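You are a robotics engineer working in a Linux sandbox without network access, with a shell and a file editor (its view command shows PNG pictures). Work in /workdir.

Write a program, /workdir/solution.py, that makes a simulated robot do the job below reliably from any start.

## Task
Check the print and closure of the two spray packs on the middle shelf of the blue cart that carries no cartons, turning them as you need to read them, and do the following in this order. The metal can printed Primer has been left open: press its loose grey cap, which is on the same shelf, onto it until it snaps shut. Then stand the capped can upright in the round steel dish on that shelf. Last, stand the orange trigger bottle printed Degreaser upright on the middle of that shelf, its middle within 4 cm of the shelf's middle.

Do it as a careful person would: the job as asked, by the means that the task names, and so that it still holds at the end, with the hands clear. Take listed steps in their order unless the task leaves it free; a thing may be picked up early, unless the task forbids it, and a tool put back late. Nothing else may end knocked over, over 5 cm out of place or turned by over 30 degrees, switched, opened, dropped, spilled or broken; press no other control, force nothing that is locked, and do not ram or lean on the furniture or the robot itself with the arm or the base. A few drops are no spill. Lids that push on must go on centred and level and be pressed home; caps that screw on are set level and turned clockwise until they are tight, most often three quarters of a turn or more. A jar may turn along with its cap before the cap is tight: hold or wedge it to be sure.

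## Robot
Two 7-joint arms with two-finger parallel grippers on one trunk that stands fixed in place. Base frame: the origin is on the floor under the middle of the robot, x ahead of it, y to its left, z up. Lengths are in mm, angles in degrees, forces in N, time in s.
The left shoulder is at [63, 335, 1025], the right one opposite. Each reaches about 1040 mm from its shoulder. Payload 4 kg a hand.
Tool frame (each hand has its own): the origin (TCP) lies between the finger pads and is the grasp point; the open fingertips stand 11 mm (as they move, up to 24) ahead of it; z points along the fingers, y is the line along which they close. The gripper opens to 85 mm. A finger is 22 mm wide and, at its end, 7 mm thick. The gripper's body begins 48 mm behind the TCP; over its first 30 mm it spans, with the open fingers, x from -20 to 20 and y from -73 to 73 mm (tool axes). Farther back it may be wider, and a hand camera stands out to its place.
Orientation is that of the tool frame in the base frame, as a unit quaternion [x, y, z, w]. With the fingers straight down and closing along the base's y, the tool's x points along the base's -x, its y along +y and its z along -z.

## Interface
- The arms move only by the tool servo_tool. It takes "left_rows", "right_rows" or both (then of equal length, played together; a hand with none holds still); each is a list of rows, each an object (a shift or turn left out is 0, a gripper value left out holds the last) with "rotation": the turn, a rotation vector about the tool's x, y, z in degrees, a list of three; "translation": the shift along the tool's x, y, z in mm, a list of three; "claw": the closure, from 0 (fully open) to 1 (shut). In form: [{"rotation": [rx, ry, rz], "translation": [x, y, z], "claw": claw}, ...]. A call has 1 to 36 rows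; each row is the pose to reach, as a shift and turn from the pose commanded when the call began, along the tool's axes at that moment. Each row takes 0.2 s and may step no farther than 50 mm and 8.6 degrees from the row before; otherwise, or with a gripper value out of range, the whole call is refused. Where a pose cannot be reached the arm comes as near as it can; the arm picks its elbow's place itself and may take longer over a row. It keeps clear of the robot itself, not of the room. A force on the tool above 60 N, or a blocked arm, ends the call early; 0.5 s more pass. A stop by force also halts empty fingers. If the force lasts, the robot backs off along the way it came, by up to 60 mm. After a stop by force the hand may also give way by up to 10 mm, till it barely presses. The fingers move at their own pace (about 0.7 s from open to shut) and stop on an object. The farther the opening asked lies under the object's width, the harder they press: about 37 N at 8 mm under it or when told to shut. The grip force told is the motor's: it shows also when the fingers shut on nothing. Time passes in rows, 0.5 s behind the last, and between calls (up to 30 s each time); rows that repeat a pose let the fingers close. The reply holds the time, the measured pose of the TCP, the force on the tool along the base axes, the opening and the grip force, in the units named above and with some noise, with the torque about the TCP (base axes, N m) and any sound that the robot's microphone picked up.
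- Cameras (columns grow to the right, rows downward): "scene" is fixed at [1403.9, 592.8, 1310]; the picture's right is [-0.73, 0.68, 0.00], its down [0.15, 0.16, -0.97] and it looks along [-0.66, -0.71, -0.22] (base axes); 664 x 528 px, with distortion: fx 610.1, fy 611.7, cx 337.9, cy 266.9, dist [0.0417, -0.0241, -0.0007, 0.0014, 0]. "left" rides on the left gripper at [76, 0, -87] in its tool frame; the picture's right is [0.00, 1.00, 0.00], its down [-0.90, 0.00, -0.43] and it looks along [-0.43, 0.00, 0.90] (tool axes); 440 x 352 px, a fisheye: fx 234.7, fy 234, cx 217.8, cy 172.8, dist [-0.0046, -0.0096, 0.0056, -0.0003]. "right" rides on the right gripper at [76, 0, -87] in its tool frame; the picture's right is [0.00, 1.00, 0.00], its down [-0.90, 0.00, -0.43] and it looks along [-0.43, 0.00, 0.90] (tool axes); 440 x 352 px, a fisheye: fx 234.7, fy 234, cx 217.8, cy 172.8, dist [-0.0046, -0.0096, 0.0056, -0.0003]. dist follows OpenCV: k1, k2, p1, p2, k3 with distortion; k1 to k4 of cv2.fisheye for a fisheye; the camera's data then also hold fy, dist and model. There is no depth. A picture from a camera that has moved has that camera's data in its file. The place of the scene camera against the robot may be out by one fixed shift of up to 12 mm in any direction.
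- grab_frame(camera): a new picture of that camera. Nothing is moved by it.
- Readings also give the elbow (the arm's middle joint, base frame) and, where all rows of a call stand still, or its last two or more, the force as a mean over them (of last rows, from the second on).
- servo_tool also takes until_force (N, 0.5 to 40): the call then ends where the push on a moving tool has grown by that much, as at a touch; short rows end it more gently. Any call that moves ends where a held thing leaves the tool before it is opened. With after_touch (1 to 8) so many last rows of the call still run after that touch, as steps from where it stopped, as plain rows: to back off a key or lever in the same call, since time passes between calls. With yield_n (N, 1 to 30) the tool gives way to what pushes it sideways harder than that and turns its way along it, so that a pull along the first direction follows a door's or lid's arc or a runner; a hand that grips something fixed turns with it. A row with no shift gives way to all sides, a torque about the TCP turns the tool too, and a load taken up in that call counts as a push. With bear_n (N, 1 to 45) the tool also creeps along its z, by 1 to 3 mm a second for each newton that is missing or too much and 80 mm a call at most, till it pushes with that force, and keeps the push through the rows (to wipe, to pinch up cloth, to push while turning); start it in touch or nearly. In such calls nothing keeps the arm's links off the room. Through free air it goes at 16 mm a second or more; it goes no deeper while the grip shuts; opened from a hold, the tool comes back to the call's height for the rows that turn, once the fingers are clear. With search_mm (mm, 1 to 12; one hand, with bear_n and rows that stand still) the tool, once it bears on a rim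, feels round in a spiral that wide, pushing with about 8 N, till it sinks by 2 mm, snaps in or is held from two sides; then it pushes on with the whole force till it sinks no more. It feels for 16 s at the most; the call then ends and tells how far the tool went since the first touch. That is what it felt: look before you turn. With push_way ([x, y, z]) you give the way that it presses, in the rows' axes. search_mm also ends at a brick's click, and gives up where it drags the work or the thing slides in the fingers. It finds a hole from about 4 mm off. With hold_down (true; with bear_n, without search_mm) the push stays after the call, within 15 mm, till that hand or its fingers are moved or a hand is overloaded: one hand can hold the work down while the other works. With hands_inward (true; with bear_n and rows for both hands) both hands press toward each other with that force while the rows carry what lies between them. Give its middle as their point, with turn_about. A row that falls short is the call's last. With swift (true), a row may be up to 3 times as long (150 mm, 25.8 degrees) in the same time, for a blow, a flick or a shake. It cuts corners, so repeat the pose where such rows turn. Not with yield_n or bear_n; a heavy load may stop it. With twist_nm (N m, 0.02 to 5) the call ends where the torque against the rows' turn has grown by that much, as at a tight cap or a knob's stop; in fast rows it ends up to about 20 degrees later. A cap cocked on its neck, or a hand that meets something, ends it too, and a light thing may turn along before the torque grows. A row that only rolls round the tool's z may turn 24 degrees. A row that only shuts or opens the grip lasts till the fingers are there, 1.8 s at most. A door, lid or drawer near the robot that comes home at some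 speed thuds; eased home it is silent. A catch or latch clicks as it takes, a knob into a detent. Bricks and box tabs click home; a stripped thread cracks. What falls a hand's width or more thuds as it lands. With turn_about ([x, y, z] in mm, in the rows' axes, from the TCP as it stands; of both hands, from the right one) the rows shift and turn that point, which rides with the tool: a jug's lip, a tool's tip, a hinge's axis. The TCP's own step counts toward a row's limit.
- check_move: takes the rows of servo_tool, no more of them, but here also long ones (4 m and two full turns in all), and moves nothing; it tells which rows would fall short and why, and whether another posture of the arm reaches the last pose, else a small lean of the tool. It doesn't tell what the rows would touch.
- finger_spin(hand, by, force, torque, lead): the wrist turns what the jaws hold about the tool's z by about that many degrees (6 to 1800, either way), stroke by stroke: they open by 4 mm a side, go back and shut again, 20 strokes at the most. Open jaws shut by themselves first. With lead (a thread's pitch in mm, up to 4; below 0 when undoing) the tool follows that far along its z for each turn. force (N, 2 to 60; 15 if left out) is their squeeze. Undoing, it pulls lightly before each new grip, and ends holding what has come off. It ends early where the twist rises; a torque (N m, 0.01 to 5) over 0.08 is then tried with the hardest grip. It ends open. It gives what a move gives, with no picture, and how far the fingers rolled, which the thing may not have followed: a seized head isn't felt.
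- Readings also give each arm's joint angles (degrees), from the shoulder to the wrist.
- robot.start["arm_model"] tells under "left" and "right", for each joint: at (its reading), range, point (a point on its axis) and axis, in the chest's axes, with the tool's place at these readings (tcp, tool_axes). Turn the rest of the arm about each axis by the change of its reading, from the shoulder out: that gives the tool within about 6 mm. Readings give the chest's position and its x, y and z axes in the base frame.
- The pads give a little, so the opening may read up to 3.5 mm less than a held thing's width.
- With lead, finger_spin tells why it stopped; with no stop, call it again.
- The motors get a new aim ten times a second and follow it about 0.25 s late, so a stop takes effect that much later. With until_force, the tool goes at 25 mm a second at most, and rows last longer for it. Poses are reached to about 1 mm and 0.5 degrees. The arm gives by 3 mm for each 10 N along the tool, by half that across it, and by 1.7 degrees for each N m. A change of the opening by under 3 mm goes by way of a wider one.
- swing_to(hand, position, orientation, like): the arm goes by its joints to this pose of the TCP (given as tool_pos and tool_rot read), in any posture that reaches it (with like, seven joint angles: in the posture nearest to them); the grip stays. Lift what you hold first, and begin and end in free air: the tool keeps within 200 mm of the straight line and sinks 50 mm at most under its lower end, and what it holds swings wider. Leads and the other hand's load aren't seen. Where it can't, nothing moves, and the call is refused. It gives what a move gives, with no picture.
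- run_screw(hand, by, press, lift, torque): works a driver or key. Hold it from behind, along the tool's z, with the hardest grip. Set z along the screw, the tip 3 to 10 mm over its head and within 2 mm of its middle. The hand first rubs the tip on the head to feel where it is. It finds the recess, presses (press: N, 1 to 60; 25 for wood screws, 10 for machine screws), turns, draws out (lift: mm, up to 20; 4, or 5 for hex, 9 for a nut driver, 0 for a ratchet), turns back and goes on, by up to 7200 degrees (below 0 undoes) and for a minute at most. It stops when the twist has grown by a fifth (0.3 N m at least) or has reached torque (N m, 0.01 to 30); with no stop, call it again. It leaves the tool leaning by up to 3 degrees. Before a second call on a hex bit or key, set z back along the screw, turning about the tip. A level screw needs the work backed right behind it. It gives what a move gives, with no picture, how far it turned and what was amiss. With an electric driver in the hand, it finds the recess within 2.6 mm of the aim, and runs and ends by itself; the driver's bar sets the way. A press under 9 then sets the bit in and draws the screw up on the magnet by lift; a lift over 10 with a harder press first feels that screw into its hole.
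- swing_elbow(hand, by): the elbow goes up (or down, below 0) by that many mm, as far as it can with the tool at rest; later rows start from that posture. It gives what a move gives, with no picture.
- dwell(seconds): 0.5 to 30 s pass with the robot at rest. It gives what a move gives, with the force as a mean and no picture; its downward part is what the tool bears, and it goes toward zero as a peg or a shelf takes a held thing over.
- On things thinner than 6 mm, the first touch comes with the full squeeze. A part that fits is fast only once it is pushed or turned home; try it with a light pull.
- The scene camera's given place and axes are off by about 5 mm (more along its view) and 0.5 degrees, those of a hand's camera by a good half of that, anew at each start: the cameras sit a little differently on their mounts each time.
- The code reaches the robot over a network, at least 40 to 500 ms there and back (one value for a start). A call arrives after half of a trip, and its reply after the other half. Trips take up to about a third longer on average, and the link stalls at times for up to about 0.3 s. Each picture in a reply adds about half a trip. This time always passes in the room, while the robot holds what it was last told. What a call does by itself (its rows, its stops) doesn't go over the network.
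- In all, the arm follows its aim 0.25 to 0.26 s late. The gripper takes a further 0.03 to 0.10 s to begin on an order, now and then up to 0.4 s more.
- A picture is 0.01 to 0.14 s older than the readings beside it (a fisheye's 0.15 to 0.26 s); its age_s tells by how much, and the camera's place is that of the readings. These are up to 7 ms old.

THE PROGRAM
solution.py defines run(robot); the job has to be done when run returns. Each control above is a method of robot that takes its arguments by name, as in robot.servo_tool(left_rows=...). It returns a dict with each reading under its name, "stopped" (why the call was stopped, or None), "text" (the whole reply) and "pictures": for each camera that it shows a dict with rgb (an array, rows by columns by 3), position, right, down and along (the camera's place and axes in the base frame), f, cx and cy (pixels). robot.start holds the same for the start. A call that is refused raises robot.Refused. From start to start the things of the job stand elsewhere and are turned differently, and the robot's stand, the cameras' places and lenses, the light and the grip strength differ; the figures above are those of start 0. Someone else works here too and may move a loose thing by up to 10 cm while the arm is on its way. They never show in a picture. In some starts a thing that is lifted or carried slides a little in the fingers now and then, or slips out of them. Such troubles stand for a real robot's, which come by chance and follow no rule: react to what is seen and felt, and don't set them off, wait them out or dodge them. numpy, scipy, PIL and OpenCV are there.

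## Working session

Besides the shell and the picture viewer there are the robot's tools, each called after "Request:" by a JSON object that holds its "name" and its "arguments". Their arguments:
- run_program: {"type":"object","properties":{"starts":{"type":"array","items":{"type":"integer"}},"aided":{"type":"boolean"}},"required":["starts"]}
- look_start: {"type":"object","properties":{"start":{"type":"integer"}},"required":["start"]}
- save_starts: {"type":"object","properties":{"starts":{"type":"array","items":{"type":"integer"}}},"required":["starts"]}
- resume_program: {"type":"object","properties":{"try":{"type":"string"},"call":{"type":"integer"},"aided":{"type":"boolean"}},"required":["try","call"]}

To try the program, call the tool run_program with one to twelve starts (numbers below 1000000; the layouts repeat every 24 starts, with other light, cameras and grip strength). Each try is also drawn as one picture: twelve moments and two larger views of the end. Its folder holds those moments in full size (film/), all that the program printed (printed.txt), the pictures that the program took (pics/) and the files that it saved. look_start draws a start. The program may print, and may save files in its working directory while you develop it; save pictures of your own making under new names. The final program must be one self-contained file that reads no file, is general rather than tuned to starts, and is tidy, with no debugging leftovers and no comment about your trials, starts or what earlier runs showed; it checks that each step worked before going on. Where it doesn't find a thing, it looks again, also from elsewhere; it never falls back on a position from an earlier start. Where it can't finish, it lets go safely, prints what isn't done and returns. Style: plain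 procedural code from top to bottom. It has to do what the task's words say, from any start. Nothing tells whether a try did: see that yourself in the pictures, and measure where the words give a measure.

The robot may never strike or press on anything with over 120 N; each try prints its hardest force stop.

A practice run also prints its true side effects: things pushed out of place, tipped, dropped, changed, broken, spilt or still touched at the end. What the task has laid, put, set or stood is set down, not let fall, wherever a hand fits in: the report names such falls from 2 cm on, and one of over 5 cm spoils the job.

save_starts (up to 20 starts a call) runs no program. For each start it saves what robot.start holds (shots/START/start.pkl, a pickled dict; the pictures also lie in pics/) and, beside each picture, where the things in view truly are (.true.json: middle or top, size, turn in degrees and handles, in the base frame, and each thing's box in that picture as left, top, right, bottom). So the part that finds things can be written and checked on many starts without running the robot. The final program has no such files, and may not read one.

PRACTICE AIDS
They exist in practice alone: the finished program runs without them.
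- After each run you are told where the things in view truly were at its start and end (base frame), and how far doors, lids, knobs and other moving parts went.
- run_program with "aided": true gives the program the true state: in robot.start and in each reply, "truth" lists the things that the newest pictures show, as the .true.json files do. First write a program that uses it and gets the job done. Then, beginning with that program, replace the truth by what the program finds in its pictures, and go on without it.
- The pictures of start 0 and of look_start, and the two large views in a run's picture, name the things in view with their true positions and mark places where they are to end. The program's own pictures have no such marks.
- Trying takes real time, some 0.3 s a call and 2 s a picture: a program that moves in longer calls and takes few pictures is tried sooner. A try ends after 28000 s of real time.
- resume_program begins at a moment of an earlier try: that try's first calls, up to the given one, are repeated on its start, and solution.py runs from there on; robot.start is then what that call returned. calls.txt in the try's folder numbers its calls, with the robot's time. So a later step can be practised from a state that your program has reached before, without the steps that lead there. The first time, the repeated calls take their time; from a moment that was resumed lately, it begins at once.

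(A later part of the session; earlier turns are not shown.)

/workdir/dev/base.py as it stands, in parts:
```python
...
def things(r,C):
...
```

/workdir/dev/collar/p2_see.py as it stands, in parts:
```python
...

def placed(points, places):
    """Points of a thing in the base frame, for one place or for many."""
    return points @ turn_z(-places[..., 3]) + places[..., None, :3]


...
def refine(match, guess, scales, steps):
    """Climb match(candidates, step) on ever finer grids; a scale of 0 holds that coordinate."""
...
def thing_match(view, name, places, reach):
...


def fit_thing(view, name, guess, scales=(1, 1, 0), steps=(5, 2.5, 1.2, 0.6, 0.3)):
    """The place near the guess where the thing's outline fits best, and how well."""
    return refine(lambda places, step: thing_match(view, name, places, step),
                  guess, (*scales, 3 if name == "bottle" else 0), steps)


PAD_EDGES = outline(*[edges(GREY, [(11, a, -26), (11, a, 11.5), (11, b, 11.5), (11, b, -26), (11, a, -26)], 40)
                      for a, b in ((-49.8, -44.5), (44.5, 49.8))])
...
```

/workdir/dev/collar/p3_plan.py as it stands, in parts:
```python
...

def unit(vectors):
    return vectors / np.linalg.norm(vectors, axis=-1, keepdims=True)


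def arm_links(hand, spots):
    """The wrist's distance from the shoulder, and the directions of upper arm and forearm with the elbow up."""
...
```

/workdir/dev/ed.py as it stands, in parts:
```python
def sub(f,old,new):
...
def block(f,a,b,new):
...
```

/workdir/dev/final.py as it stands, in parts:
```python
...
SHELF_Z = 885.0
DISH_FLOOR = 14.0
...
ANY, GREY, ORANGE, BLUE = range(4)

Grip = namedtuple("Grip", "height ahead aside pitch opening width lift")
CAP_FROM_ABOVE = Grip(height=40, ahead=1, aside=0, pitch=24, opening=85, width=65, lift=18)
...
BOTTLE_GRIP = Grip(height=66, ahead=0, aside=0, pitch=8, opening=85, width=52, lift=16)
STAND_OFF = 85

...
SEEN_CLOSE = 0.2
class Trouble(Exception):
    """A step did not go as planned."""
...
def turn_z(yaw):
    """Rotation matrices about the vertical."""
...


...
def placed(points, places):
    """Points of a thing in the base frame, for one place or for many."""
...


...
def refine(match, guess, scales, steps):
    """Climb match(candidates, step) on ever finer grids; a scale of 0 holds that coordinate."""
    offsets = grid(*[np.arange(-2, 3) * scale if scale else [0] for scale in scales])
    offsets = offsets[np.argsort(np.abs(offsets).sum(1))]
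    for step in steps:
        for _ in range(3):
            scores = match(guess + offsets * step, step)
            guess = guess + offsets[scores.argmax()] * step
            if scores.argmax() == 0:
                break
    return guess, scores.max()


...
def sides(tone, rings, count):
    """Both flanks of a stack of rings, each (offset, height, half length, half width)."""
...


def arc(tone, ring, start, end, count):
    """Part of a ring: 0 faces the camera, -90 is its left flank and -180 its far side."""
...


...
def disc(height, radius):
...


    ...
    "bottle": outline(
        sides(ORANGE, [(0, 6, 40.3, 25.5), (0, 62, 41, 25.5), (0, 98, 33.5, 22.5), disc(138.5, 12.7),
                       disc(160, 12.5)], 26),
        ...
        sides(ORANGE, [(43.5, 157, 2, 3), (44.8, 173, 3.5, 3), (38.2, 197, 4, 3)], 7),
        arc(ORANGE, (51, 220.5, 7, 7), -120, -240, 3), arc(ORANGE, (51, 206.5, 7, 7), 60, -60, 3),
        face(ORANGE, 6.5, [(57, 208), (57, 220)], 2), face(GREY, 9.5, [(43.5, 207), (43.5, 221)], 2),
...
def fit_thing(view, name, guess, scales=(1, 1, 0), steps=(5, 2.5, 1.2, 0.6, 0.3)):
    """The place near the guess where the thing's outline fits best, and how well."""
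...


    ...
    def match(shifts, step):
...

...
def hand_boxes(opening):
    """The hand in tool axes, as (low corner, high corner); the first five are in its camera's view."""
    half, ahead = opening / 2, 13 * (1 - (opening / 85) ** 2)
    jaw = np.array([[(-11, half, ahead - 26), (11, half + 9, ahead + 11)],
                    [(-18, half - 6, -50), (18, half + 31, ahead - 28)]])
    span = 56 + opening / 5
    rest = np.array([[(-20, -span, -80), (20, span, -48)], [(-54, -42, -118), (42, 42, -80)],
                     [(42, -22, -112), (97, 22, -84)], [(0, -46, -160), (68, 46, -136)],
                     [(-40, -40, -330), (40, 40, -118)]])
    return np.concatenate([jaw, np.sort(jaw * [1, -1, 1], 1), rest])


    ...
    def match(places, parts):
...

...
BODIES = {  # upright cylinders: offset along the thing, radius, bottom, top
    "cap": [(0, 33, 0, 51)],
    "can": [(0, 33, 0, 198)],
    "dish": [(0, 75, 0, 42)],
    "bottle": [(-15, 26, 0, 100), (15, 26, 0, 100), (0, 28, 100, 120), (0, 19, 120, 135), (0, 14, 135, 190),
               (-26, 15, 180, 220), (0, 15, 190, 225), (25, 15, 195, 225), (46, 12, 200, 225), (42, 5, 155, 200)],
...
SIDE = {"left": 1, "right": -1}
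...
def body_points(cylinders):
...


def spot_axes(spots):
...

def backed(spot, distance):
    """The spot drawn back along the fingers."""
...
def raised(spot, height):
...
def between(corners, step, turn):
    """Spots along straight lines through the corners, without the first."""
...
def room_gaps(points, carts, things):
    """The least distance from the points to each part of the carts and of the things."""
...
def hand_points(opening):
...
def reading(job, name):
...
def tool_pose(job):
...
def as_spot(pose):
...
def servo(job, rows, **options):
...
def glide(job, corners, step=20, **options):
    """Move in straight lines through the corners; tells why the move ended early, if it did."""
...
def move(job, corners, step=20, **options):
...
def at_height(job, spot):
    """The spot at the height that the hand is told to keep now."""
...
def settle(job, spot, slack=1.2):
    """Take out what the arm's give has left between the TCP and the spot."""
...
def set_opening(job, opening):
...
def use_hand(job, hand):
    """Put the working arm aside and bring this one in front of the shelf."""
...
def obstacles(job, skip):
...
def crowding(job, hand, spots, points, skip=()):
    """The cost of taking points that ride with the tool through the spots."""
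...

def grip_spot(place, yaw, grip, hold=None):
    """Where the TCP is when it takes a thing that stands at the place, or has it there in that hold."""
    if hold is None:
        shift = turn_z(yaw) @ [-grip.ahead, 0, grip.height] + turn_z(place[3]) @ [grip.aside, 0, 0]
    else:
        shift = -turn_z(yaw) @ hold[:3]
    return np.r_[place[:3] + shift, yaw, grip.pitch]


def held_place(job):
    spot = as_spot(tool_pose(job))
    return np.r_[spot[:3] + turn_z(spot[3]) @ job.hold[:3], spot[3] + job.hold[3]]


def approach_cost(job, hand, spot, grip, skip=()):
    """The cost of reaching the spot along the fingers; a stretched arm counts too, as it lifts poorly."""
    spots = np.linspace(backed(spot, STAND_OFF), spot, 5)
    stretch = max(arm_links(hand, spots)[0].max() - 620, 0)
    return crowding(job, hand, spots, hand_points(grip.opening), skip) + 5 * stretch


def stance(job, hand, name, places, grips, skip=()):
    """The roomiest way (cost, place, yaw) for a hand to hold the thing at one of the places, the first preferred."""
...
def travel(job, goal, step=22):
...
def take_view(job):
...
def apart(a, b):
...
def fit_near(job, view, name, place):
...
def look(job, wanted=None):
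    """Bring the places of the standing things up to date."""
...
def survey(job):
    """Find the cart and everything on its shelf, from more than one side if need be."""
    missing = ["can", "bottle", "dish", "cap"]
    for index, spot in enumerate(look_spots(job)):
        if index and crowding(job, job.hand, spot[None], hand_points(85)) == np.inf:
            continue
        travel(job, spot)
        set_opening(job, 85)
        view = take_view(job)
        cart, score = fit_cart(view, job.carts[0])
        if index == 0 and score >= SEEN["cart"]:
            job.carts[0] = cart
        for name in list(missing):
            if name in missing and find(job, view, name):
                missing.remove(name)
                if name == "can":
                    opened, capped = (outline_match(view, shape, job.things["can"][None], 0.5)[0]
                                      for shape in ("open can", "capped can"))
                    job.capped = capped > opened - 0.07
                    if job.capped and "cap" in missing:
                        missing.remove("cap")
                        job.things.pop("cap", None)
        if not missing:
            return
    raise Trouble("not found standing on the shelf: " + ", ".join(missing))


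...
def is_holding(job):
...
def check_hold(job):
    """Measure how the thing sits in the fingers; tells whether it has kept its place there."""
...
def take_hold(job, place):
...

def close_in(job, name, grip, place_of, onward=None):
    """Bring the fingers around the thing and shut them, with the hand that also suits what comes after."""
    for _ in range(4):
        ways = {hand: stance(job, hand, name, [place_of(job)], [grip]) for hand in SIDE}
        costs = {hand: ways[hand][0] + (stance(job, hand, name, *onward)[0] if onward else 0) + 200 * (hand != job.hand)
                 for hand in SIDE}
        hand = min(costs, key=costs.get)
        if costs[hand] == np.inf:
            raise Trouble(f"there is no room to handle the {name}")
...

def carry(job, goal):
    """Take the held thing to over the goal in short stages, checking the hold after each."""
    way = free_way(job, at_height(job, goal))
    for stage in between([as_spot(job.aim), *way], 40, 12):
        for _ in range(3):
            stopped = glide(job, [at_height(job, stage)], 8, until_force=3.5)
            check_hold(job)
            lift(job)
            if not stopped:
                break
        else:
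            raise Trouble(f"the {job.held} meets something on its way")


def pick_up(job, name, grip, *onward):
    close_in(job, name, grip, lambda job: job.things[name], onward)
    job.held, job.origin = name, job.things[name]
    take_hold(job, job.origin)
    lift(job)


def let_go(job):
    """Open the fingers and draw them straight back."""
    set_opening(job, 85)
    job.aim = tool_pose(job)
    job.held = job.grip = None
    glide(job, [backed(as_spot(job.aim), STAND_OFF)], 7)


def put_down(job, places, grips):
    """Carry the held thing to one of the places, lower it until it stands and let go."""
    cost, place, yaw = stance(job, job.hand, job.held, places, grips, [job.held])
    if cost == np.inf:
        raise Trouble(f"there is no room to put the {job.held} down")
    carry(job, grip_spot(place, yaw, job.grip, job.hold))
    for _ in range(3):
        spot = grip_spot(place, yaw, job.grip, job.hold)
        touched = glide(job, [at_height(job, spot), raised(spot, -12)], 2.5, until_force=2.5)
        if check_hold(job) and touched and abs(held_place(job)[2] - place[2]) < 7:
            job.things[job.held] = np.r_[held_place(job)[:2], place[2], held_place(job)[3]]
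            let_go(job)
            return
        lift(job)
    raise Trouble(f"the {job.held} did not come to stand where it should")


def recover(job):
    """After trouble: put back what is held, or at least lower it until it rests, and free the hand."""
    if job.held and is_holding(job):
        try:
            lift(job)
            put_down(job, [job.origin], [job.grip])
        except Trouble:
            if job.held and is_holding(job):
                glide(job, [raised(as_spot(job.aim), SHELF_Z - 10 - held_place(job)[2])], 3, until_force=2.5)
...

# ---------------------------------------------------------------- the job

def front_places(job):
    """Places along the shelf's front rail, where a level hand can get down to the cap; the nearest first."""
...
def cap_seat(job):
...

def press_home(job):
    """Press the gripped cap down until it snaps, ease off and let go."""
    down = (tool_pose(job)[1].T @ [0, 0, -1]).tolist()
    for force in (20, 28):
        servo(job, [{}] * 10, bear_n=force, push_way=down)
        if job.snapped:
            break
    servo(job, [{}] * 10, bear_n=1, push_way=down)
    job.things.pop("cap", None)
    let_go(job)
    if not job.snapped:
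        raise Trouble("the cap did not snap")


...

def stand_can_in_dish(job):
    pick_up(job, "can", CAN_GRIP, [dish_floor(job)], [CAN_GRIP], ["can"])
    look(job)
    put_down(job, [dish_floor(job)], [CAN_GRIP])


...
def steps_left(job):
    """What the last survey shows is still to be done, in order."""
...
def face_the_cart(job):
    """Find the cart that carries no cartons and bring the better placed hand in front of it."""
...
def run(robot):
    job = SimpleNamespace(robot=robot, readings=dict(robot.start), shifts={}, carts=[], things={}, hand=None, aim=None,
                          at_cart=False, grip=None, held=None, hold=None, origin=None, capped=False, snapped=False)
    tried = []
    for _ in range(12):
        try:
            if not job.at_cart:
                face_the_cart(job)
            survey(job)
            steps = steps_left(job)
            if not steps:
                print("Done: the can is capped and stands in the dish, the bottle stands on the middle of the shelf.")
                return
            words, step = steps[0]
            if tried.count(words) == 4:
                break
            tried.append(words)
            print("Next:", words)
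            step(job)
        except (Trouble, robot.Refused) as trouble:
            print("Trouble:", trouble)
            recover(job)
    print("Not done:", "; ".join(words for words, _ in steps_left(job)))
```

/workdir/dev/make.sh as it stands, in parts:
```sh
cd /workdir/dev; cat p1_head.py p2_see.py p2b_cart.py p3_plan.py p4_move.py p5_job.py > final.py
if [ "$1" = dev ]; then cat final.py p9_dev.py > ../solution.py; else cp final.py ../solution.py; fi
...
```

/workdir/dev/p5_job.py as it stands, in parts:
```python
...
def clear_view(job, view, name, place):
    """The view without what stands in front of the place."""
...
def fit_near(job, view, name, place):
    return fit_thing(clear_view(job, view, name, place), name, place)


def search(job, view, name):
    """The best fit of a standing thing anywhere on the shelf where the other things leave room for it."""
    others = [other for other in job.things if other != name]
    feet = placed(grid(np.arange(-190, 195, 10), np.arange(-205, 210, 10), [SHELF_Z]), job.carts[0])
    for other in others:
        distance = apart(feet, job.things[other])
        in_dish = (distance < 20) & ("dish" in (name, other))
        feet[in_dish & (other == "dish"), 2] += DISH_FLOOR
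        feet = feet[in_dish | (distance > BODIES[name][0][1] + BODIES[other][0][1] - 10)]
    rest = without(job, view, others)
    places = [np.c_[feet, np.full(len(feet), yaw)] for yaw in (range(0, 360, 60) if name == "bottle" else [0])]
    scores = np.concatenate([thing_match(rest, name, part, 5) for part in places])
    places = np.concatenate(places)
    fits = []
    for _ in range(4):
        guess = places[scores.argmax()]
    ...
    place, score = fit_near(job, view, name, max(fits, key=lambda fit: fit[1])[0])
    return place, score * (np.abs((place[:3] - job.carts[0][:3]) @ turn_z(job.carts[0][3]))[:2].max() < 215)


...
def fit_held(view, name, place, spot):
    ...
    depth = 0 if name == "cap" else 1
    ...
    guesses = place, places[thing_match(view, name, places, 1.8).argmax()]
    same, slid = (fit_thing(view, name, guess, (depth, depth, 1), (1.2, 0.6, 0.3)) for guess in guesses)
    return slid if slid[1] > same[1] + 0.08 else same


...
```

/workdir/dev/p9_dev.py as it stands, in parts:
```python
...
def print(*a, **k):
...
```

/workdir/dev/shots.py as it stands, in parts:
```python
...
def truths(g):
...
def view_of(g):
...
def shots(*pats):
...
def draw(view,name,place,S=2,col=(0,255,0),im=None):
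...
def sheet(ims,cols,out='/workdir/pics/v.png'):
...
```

```bash
cd /workdir/dev && python3 - <<'EOF'
from ed import *
block('p1_head.py','Grip = namedtuple','STAND_OFF = 85','''# The TCP's height on the thing, the most that a slide may make of it, how far the thing's axis lies ahead of
# the TCP, the hand's pitch, the least width between the fingers and the carrying height.
Grip = namedtuple("Grip", "height top ahead pitch width lift")
CAP_FROM_ABOVE = Grip(height=40, top=50, ahead=1, pitch=24, width=65, lift=18)
CAP_LEVEL = Grip(height=36, top=41, ahead=2, pitch=3, width=65, lift=20)
CAN_GRIP = Grip(height=88, top=110, ahead=-4, pitch=5, width=64, lift=58)
BOTTLE_GRIP = Grip(height=62, top=88, ahead=0, pitch=8, width=54, lift=16)
''')
f='p2_see.py'
block(f,'        sides(ORANGE, [(0, 6, 40.3','        arc(ORANGE, (51, 220.5','''        sides(ORANGE, [(0, 6, 40.3, 28), (0, 60, 41, 27), (0, 79, 40.5, 28), (0, 99, 33.5, 25), disc(136, 14),
                       disc(146, 12.6), disc(160, 12.8)], 30),
        arc(ORANGE, (0, 2, 39.5, 25), 70, -70, 10),
        sides(ORANGE, [disc(165, 15.8), disc(184, 15.8)], 4), arc(ORANGE, disc(163.3, 15.8), 60, -60, 5),
        sides(ORANGE, [(44.3, 158, 2.5, 3), (46, 173, 3.5, 3), (40, 197, 4, 3)], 7),
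''')
sub(f,'[(-40, -40, -330), (40, 40, -118)]])','[(-42, -42, -240), (42, 42, -118)], [(-56, -56, -390), (56, 56, -240)]])')
f='p4_move.py'
block(f,'def grip_spot(','def held_place(job):','''def grip_spot(place, yaw, grip, hold=None):
    """Where the TCP is when it takes a thing that stands at the place, or has it there in that hold."""
    offset = [grip.ahead, 0, -grip.height] if hold is None else hold[:3]
    return np.r_[place[:3] - turn_z(yaw) @ offset, yaw, grip.pitch]


''')
sub(f,'hand_points(grip.opening)','hand_points(85)')
f='p5_job.py'
sub(f,'job.capped = capped > opened - 0.07','job.capped = job.snapped or capped > opened - 0.07')
block(f,'def close_in(job','def carry(job, goal):','''def line_up(job, name, grip, place_of, onward=None):
    """Bring the hand that also suits what comes after in front of the thing and look at it; tells the yaw."""
    for _ in range(4):
        ways = {hand: stance(job, hand, name, [place_of(job)], [grip]) for hand in SIDE}
        costs = {hand: ways[hand][0] + 200 * (hand != job.hand) + (stance(job, hand, name, *onward)[0] if onward else 0)
                 for hand in SIDE}
        hand = min(costs, key=costs.get)
        if costs[hand] == np.inf:
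            raise Trouble(f"there is no room to handle the {name}")
        _, place, yaw = ways[hand]
        use_hand(job, hand)
        travel(job, backed(grip_spot(place, yaw, grip), STAND_OFF))
        look(job, name)
        spot = grip_spot(place_of(job), yaw, grip)
        if apart(place_of(job), place) < 12 and approach_cost(job, hand, spot, grip) < np.inf:
            return yaw
    raise Trouble(f"the {name} does not stay in place")


def take(job, name, grip, place_of, onward=None):
    """Bring the fingers around the thing, looking again on the way, and shut them."""
    yaw = line_up(job, name, grip, place_of, onward)
    job.grip = grip
    for distance in (42, 0):
        spot = backed(grip_spot(place_of(job), yaw, grip), distance)
        move(job, [spot], 5, until_force=4)
        settle(job, spot)
        place, score = fit_near(job, take_view(job), name, job.things[name])
        if score < SEEN_CLOSE or apart(place, job.things[name]) > 10:
            raise Trouble(f"the {name} is not where it was")
        job.things[name] = place
    set_opening(job, grip.width - 11)
    if not is_holding(job):
        raise Trouble(f"the fingers missed the {name}")
    job.origin = place_of(job)
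    take_hold(job, job.origin)


def place_below(job):
    place = held_place(job)
    place[2] = SHELF_Z + DISH_FLOOR * (apart(place, job.things["dish"]) < 25)
    return place


def is_over_mat(job):
    """Whether the held thing could be set down right where it is."""
    points = placed(body_points(BODIES[job.held]), place_below(job) + [0, 0, 4, 0])
    return room_gaps(points, job.carts, obstacles(job, [job.held])).min() > 3


def lift(job):
    """Raise the held thing to its carrying height, making up for any slide.

    At full stretch the shoulder may only take the weight; the bottle then skims the mat.
    """
    for _ in range(4):
        if -job.hold[2] > job.grip.top and is_over_mat(job):
            raise Trouble(f"the {job.held} has slid too far through the fingers")
        short = SHELF_Z + job.grip.lift - job.aim[0][2] - job.hold[2]
        if short < 5:
            return
        spot = raised(as_spot(job.aim), short)
        if crowding(job, job.hand, spot[None], hand_points(85), [job.held]) == np.inf:
            break
        move(job, [spot], 7)
        check_hold(job)
    raise Trouble(f"the {job.held} does not come up")


''')
sub(f,'''        for _ in range(3):
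            stopped = glide''','''        for _ in range(5):
            stopped = glide''')
block(f,'def pick_up(job','# ---------------------------------------------------------------- the job','''def pick_up(job, name, grip, *onward):
    take(job, name, grip, lambda job: job.things[name], onward)
    job.held = name
    lift(job)


def let_go(job):
    """Open the fingers and draw them straight back."""
    if job.held:
        job.things[job.held] = place_below(job)
    set_opening(job, 85)
    job.aim = tool_pose(job)
    job.held = job.grip = None
    glide(job, [backed(as_spot(job.aim), STAND_OFF)], 7)


def put_down(job, places, grips):
    """Carry the held thing to one of the places, lower it until it stands and let go."""
    cost, place, yaw = stance(job, job.hand, job.held, places, grips, [job.held])
    if cost == np.inf:
        raise Trouble(f"there is no room to put the {job.held} down")
    carry(job, grip_spot(place, yaw, job.grip, job.hold))
    for _ in range(3):
        spot = grip_spot(place, yaw, job.grip, job.hold)
        touched = glide(job, [at_height(job, spot), raised(spot, -12)], 2.5, until_force=2.5)
        check_hold(job)
        if touched and abs(held_place(job)[2] - place[2]) < 6:
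            let_go(job)
            return
    raise Trouble(f"the {job.held} did not come to stand where it should")


def recover(job):
    """After trouble: set down what is held, right below or else where it came from, and free the hand."""
    if job.held and is_holding(job) and not is_over_mat(job):
        try:
            lift(job)
            carry(job, grip_spot(job.origin, as_spot(job.aim)[3], job.grip, job.hold))
        except Trouble as trouble:
            print("Trouble:", trouble)
    if job.held and is_holding(job):
        spot = grip_spot(place_below(job), as_spot(job.aim)[3], job.grip, job.hold)
        glide(job, [raised(spot, -12)], 3, until_force=2.5)
    if job.grip:
        let_go(job)


''')
block(f,'def press_home(job):','def stand_can_in_dish(job):','''def press_home(job, over):
    """Lower the gripped cap onto the can and press until it snaps; if it sits off centre, shift it and try again."""
    down = (spot_axes(over).T @ [0, 0, -1]).tolist()
    for shift in (0, 4, -4, 8):
        spot = backed(over, -shift)
        glide(job, [np.r_[job.aim[0][:2], spot[2:]], spot], 4, until_force=4)
        settle(job, spot)
        if not glide(job, [raised(spot, -24)], 2, until_force=3) or not is_holding(job):
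            break
        servo(job, [{}] * 10, bear_n=float(np.clip(reading(job, "grip_force"), 18, 26)), push_way=down)
        servo(job, [{}] * 10, bear_n=1, push_way=down)
        job.aim = tool_pose(job)
        if job.snapped:
            break
        over = raised(at_height(job, over), 9)
    let_go(job)
    job.things.pop("cap", None)
    if not job.snapped:
        raise Trouble("the cap did not snap")


def cap_the_can(job):
    """There is no headroom to press the cap on with a tilted hand, so it is first brought to the front."""
    if min(stance(job, hand, "cap", [job.things["cap"]], [CAP_LEVEL])[0] for hand in SIDE) > 2500:
        pick_up(job, "cap", CAP_FROM_ABOVE, front_places(job), [CAP_LEVEL, CAP_FROM_ABOVE], ["cap"])
        put_down(job, front_places(job), [CAP_LEVEL, CAP_FROM_ABOVE])
    line_up(job, "can", CAN_GRIP, lambda job: job.things["can"])
    seat = cap_seat(job)
    pick_up(job, "cap", CAP_LEVEL, [seat], [CAP_LEVEL], ["cap", "can"])
    if apart(cap_seat(job), seat) > 16:
        raise Trouble("the can is not where it was")
    cost, _, yaw = stance(job, job.hand, "cap", [seat], [CAP_LEVEL], ["cap", "can"])
    start, seated = as_spot(job.aim), grip_spot(seat, yaw, CAP_LEVEL, job.hold)
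    # The hand tilts back to keep its camera under the top shelf while the cap clears the nozzle.
    across = np.r_[raised(seated, 42)[:4], -10]
    way = [np.r_[start[:2], across[2], start[3], across[4]], across, raised(seated, 12)]
    if cost + crowding(job, job.hand, between([start, *way], 18, 5), hand_points(85), ["cap", "can"]) == np.inf:
        raise Trouble("there is no room to bring the cap over the can")
    move(job, way[:1], 16)
    check_hold(job)
    lift(job)
    for index in (1, 2):
        if glide(job, [way[index]], 5, until_force=3):
            move(job, way[index - 1::-1], 10)
            raise Trouble("the cap met something on its way onto the can")
    press_home(job, way[2])


def press_loose_cap(job):
    take(job, "can", CAP_LEVEL, cap_seat)
    press_home(job, raised(as_spot(job.aim), 2))


''')
block(f,'    tried = []',None,'''    for _ in range(16):
        try:
            if not job.at_cart:
                face_the_cart(job)
            survey(job)
            steps = steps_left(job)
            if not steps:
                print("Done: the can is capped and stands in the dish, the bottle stands on the middle of the shelf.")
                return
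            words, step = steps[0]
            print("Next:", words)
            step(job)
        except (Trouble, robot.Refused) as trouble:
            print("Trouble:", trouble)
            recover(job)
    print("Not done:", "; ".join(words for words, _ in steps_left(job)))
''')
EOF
sh make.sh dev; python3 t18.py; grep -n "close_in\|\.opening\|aside" final.py
```

```text
1026 final.py
around 9 score [28.2 30.4 36.5] mean [5.5 0.4 0.  0.9] sd [ 6.7  0.7  0.  11.9] lo [ -3.3  -0.9   0.  -15.4] hi [16.3  1.2  0.  19.1]
held 49 score [33.6 35.  37.3] mean [ 0.7  0.1  0.3 -3.8] sd [2.4 0.5 0.7 8.4] lo [ -2.9  -0.8  -1.5 -19.4] hi [7.8 1.6 1.5 8.9]
held slid 14 score [25.4 29.4 37.9] mean [ 4.4  0.5 -0.7 -0.8] sd [6.6 2.1 3.5 6.4] lo [ -2.9  -6.3  -8.3 -16.4] hi [17.3  3.1  8.7 12.4]
left 9 score [46.2 47.2 53.5] mean [ 2.8  0.7  0.  -2.6] sd [4.4 0.9 0.  7.2] lo [  0.2  -0.6   0.  -11.3] hi [15.1  2.1  0.  10.5]
near 9 score [37.4 44.  48.1] mean [ 3.4  0.7  0.  -0.6] sd [7.5 0.6 0.  7.2] lo [ -1.3  -0.2   0.  -10.4] hi [24.3  1.7  0.  13.9]
open 9 score [30.1 32.2 37.5] mean [2.8 0.2 0.  0.3] sd [6.  0.8 0.  7.9] lo [ -1.9  -0.6   0.  -10.1] hi [19.1  1.4  0.  17.3]
standoff 9 score [43.2 47.4 51.1] mean [ 2.6  0.6  0.  -7.3] sd [2.3 0.7 0.  8.1] lo [  0.2  -1.1   0.  -22. ] hi [6.5 1.4 0.  7.1]
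515:    """Put the working arm aside and bring this one in front of the shelf."""
```

```bash
cd /workdir/dev && cat > t24.py <<'EOF'
from shots import *
import re
rng=np.random.default_rng(0); tags={}
for f in glob.glob('/workdir/runs/022*/log.txt'):
    for l in open(f):
        m=re.match(r'\s+== (\w+) .* pic (\d+)',l)
        if m: tags[f.split('/')[3],int(m[2])]=m[1]
ims=[]
for r,i,g in shots('022'):
    if tags.get((r,i)) not in('standoff','near','around','open','left'): continue
    t=truths(g)['bottle'][:4]; s=as_spot(g['pose']); v=view_of(g)
    p,sc=fit_thing(v,'bottle',t); e=(p-t)[:3]@turn_z(s[3]); p2,sc2=fit_thing(v,'bottle',t,steps=(1.2,.6,.3))
    if abs(e[0])>7:
        print(r,i,tags[r,i],e,(p-t)[3],'%.2f'%sc,'fine',(p2-t)[:3]@turn_z(s[3]),'%.2f'%sc2); ims.append(draw(v,'bottle',t,S=1.5,col=(255,255,0),im=draw(v,'bottle',p,S=1.5)))
sheet(ims[:6],3)
EOF
python3 t24.py
```

```text
022_start50 31 around [10.5  0.3  0. ] 13.200000000000003 0.32 fine [-1.1 -0.2  0. ] 0.40
022_start50 41 left [14.2  1.9  0. ] 10.5 0.46 fine [-0.2  1.1  0. ] 0.50
022_start50 43 near [24.8  1.9  0. ] 16.799999999999997 0.38 fine [-0.9  0.8  0. ] 0.46
022_start50 44 around [15.7  1.2  0. ] 15.0 0.27 fine [-1.9  0.3  0. ] 0.34
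022_start50 50 open [8.7 1.1 0. ] 14.09999999999998 0.32 fine [0.  0.7 0. ] 0.39
022_start60 30 near [9.6 1.  0. ] 5.700000000000003 0.44 fine [1.7 0.5 0. ] 0.48
022_start60 42 standoff [17.7  1.8  0. ] 7.799999999999997 0.44 fine [0.2 0.6 0. ] 0.51
022_start60 51 left [18.3  1.2  0. ] 9.299999999999997 0.45 fine [0. 0. 0.] 0.50
022_start60 54 around [17.3  0.9  0. ] 14.099999999999994 0.31 fine [ 2.5 -0.4  0. ] 0.38
```

View /workdir/pics/v.png

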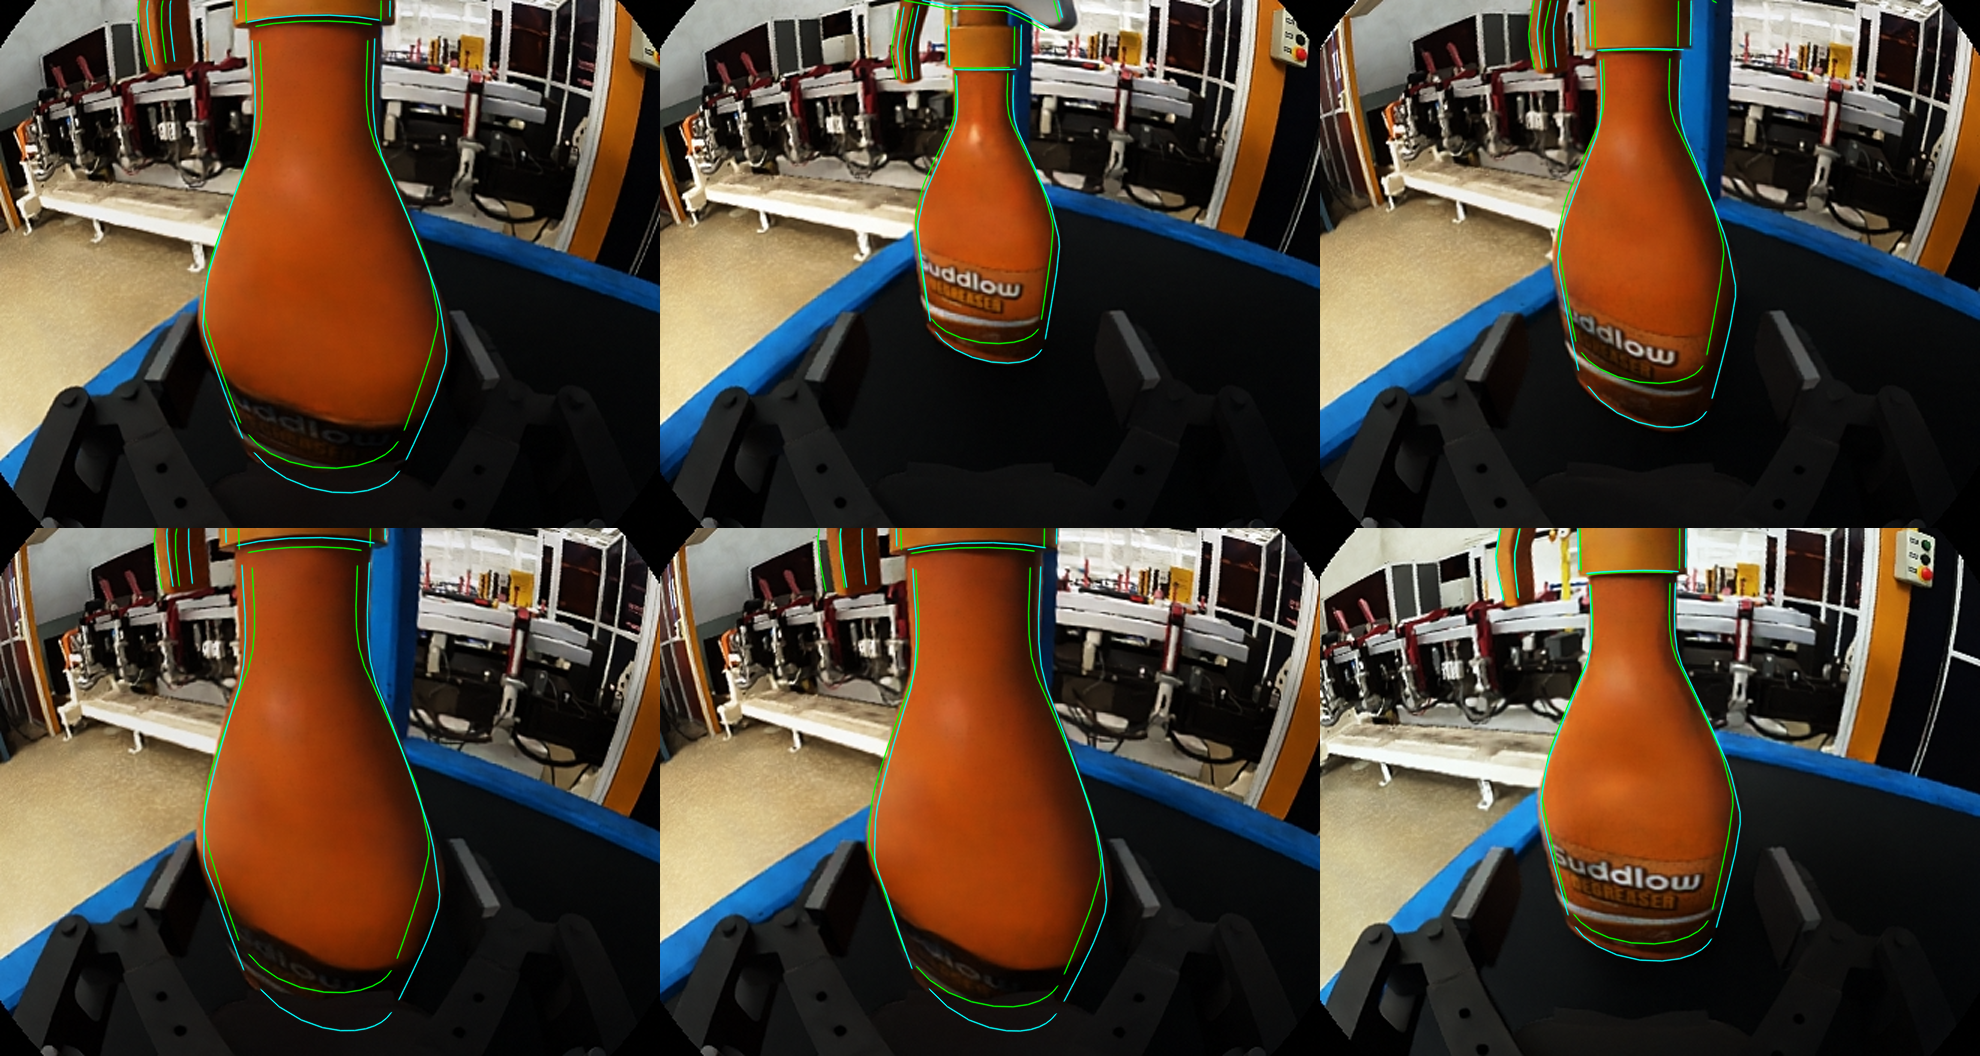

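```bash
cd /workdir/dev && python3 - <<'EOF'
from ed import *
f='p2_see.py'
block(f,'def fit_thing(','PAD_EDGES =','''def fit_thing(view, name, guesses, scales=(1, 1, 0), steps=(1.2, 0.6, 0.3)):
    """The place near one of the guesses where the thing's outline fits best, and how well."""
    scales = *scales, 3 if name == "bottle" else 0
    return max((refine(lambda places, step: thing_match(view, name, places, step), guess, scales, steps)
                for guess in guesses), key=lambda fit: fit[1])


def fit_standing(view, name, guess):
    """Like fit_thing from a rough guess; shading can mislead about the distance, so several are tried."""
    rough, _ = fit_thing(view, name, [guess], steps=(5, 2.5))
    away = np.r_[unit(rough[:2] - view["eye"][:2]), 0, 0]
    return fit_thing(view, name, [guess, *(rough + away * distance for distance in (-18, -9, 0, 9))])


''')
sub(f,'def placed(points','''def unit(vectors):
    return vectors / np.linalg.norm(vectors, axis=-1, keepdims=True)


def placed(points''')
sub('p3_plan.py','''def unit(vectors):
    return vectors / np.linalg.norm(vectors, axis=-1, keepdims=True)


''','')
f='p5_job.py'
sub(f,'return fit_thing(clear_view(job, view, name, place), name, place)','return fit_standing(clear_view(job, view, name, place), name, place)')
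block(f,'    fits = []\n','    return place, score * (np.abs','''    guesses = []
    for _ in range(4):
        guesses.append(places[scores.argmax()])
        scores[np.linalg.norm((places - guesses[-1]) * [1, 1, 0, 0.2], axis=1) < 25] = 0
    place, score = fit_near(job, view, name, fit_thing(rest, name, guesses, steps=(5, 2.5, 1.2))[0])
''')
sub(f,'fit_thing(view, name, guess, (depth, depth, 1), (1.2, 0.6, 0.3)) for','fit_thing(view, name, [guess], (depth, depth, 1)) for')
EOF
sh make.sh dev; cat > t25.py <<'EOF'
from shots import *
import collections,re,time
D=collections.defaultdict(list); rng=np.random.default_rng(0); tags={}
for f in glob.glob('/workdir/runs/022*/log.txt'):
    for l in open(f):
        m=re.match(r'\s+== (\w+) .* pic (\d+)',l)
        if m: tags[f.split('/')[3],int(m[2])]=m[1]
t0=time.time(); n=0
for r,i,g in shots(*sys.argv[1:]):
    T=truths(g); s=as_spot(g['pose']); v=view_of(g); tag=tags.get((r,i),g['by'])
    if tag in('standoff','near','around','open','left'): names=['bottle']
    elif tag=='survey': names=[k for k in T if T[k][2]<900]
    elif tag in('close_in','look','take') and not g['held']: names=[k for k in T if T[k][2]<900 and abs(((T[k][:3]-s[:3])@turn_z(s[3]))[1])<12 and apart(T[k],s)<100]
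    else: continue
    job=SimpleNamespace(things={k:T[k][:4] for k in T if not(k=='cap' and T[k][2]>900)})
    for name in names:
        t=T[name][:4]; guess=t+np.r_[rng.normal(0,3,2),0,rng.normal(0,7)*(name=='bottle')]
        cv=clear_view(job,v,name,guess)
        for nm,fn in (('old',lambda:fit_thing(cv,name,[guess],steps=(5,2.5,1.2,.6,.3))),('new',lambda:fit_standing(cv,name,guess))):
            p,sc=fn(); e=p-t; D[name,tag+(' %d'%(round(apart(t,s)/42)*42) if tag in('close_in','take','look') else ''),nm].append(np.r_[sc*100,(e[:3]@turn_z(s[3]))[:2],e[3]])
for k,v in sorted(D.items()):
    v=np.array(v); print(*k,len(v),'score',np.percentile(v[:,0],[0,50]),'mean',v[:,1:].mean(0),'sd',v[:,1:].std(0),'lo',v[:,1:].min(0),'hi',v[:,1:].max(0))
print(time.time()-t0)
EOF
python3 t25.py 022 017_start[23] 017_start4[0-5]
```

```text
1033 final.py
bottle around new 9 score [34.5 38.6] mean [ 0.2  0.1 -2.5] sd [2.5 0.6 6.2] lo [ -3.1  -0.9 -10.1] hi [4.7 1.1 4. ]
bottle around old 9 score [27.3 36.4] mean [4.8 0.4 0.3] sd [ 5.7  0.7 10.7] lo [ -3.1  -0.9 -14. ] hi [16.1  1.5 14.8]
bottle close_in 0 new 11 score [25.2 30.1] mean [-0.5  0.2  1. ] sd [1.2 1.5 2.1] lo [-2.6 -2.  -1.1] hi [1.3 2.4 7.1]
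bottle close_in 0 old 11 score [25.2 29.5] mean [0.  0.3 1.7] sd [1.3 1.4 2.8] lo [-1.7 -1.2 -1.1] hi [2.3 2.4 7.7]
bottle close_in 42 new 11 score [37.3 43.7] mean [-0.2  0.6 -0. ] sd [1.3 1.2 2.1] lo [-2.6 -1.  -3.4] hi [1.8 2.  4.2]
bottle close_in 42 old 11 score [37.2 43.7] mean [-0.   0.6 -0.1] sd [1.3 1.2 2. ] lo [-2.7 -1.1 -2.8] hi [1.9 2.2 3.6]
bottle left new 9 score [48.2 53.7] mean [ 0.5  0.5 -3.4] sd [1.4 0.9 5.9] lo [ -1.4  -0.5 -12. ] hi [3.4 2.1 3.9]
bottle left old 9 score [48.2 53.5] mean [ 0.5  0.6 -3.7] sd [1.5 0.9 6. ] lo [ -1.4  -0.4 -12.9] hi [3.5 2.2 3.9]
bottle look 84 new 11 score [55.8 57. ] mean [ 0.1  0.7 -1.6] sd [1.9 1.3 2.8] lo [-3.1 -1.5 -8.7] hi [2.8 2.6 1.3]
bottle look 84 old 11 score [55.7 57. ] mean [ 0.1  0.7 -2.6] sd [1.8 1.3 3.3] lo [-3.1 -1.6 -8.7] hi [2.8 2.5 1.2]
bottle near new 9 score [40.9 48.2] mean [ 0.4  0.5 -2.1] sd [1.1 0.5 4.8] lo [ -1.3  -0.2 -10.4] hi [1.9 1.4 3.4]
bottle near old 9 score [37.1 46.3] mean [ 2.9  0.7 -0.7] sd [4.3 0.5 6.2] lo [ -1.3  -0.2 -10.4] hi [11.6  1.4  7.5]
bottle open new 9 score [36.9 38.6] mean [ 0.   0.1 -1. ] sd [1.6 0.7 5.3] lo [ -2.6  -0.6 -10.1] hi [2.5 1.5 4.7]
bottle open old 9 score [32.8 37.5] mean [ 1.2  0.1 -2.3] sd [2.3 0.7 8.6] lo [ -2.6  -0.8 -15.4] hi [ 5.8  1.4 12.8]
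bottle standoff new 9 score [47.4 52.9] mean [ 1.3  0.7 -6. ] sd [2.3 0.7 8.3] lo [ -1.2  -1.1 -22.3] hi [6.3 1.5 3.4]
bottle standoff old 9 score [46.5 50.6] mean [ 3.5  0.7 -6.1] sd [2.2 0.7 9. ] lo [  0.5  -1.  -22.3] hi [6.5 1.5 6.4]
bottle survey new 64 score [45.5 56.6] mean [-1.2  0.1 -2.5] sd [4.9 2.5 5.5] lo [-17.5  -6.2 -10.9] hi [ 8.7  4.1 15.7]
bottle survey old 64 score [45.5 56.3] mean [0.  0.5 6.7] sd [ 4.   2.2 16. ] lo [-11.9  -4.4  -8.2] hi [ 8.6  4.2 41.7]
can close_in 0 new 20 score [29.1 51.7] mean [-0.7 -0.1  0. ] sd [1.7 1.6 0. ] lo [-4.2 -3.5  0. ] hi [3.6 2.8 0. ]
can close_in 0 old 20 score [29.1 51.6] mean [-0.7 -0.1  0. ] sd [1.6 1.6 0. ] lo [-4.1 -3.8  0. ] hi [3.3 2.7 0. ]
can close_in 42 new 20 score [43.8 52.2] mean [-2.   0.4  0. ] sd [1.5 1.5 0. ] lo [-4.3 -2.5  0. ] hi [1.1 3.2 0. ]
can close_in 42 old 20 score [41.  52.1] mean [-2.3  0.4  0. ] sd [1.7 1.5 0. ] lo [-4.9 -2.4  0. ] hi [1.2 3.2 0. ]
can look 84 new 20 score [49.4 56.2] mean [-2.3  0.7  0. ] sd [1.6 1.4 0. ] lo [-6.  -2.2  0. ] hi [-0.   3.3  0. ]
can look 84 old 20 score [49.4 56.2] mean [-2.2  0.7  0. ] sd [1.6 1.4 0. ] lo [-6.  -2.1  0. ] hi [-0.   3.1  0. ]
can survey new 64 score [42.  55.5] mean [-1.5  1.7  0. ] sd [2.6 1.9 0. ] lo [-7.4 -1.7  0. ] hi [3.8 6.1 0. ]
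can survey old 64 score [39.2 55.5] mean [-1.3  1.6  0. ] sd [2.6 2.2 0. ] lo [-7.4 -7.1  0. ] hi [4.6 5.5 0. ]
cap close_in 0 new 34 score [40.1 65.2] mean [-0.3  0.2  0. ] sd [1.3 1.2 0. ] lo [-3.3 -2.   0. ] hi [2.8 2.1 0. ]
cap close_in 0 old 34 score [40.1 65.1] mean [-0.3  0.2  0. ] sd [1.3 1.2 0. ] lo [-3.4 -2.   0. ] hi [2.9 2.2 0. ]
cap close_in 42 new 34 score [37. 65.] mean [-0.4  0.4  0. ] sd [1.2 1.3 0. ] lo [-3.2 -3.   0. ] hi [2.2 2.5 0. ]
cap close_in 42 old 34 score [36.9 64.8] mean [-0.4  0.4  0. ] sd [1.2 1.3 0. ] lo [-3.1 -3.   0. ] hi [2.3 2.5 0. ]
cap look 84 new 34 score [50.6 69. ] mean [0.3 0.6 0. ] sd [1.9 1.3 0. ] lo [-3.4 -2.6  0. ] hi [6.1 2.9 0. ]
cap look 84 old 34 score [50.6 69. ] mean [0.3 0.6 0. ] sd [1.8 1.3 0. ] lo [-3.4 -2.7  0. ] hi [5.9 3.  0. ]
cap survey new 17 score [61.3 67.8] mean [-0.8  2.1  0. ] sd [1.8 1.7 0. ] lo [-4.5 -1.3  0. ] hi [3.1 4.4 0. ]
cap survey old 17 score [61.3 67.8] mean [-0.9  2.1  0. ] sd [1.8 1.7 0. ] lo [-4.5 -1.3  0. ] hi [3.1 4.4 0. ]
dish survey new 64 score [38.1 54.3] mean [0.1 1.5 0. ] sd [1.9 1.7 0. ] lo [-4.4 -1.4  0. ] hi [4.6 4.7 0. ]
dish survey old 64 score [38.1 54.3] mean [0.1 1.5 0. ] sd [1.9 1.7 0. ] lo [-4.4 -1.5  0. ] hi [4.6 5.  0. ]
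144.75552463531494
```

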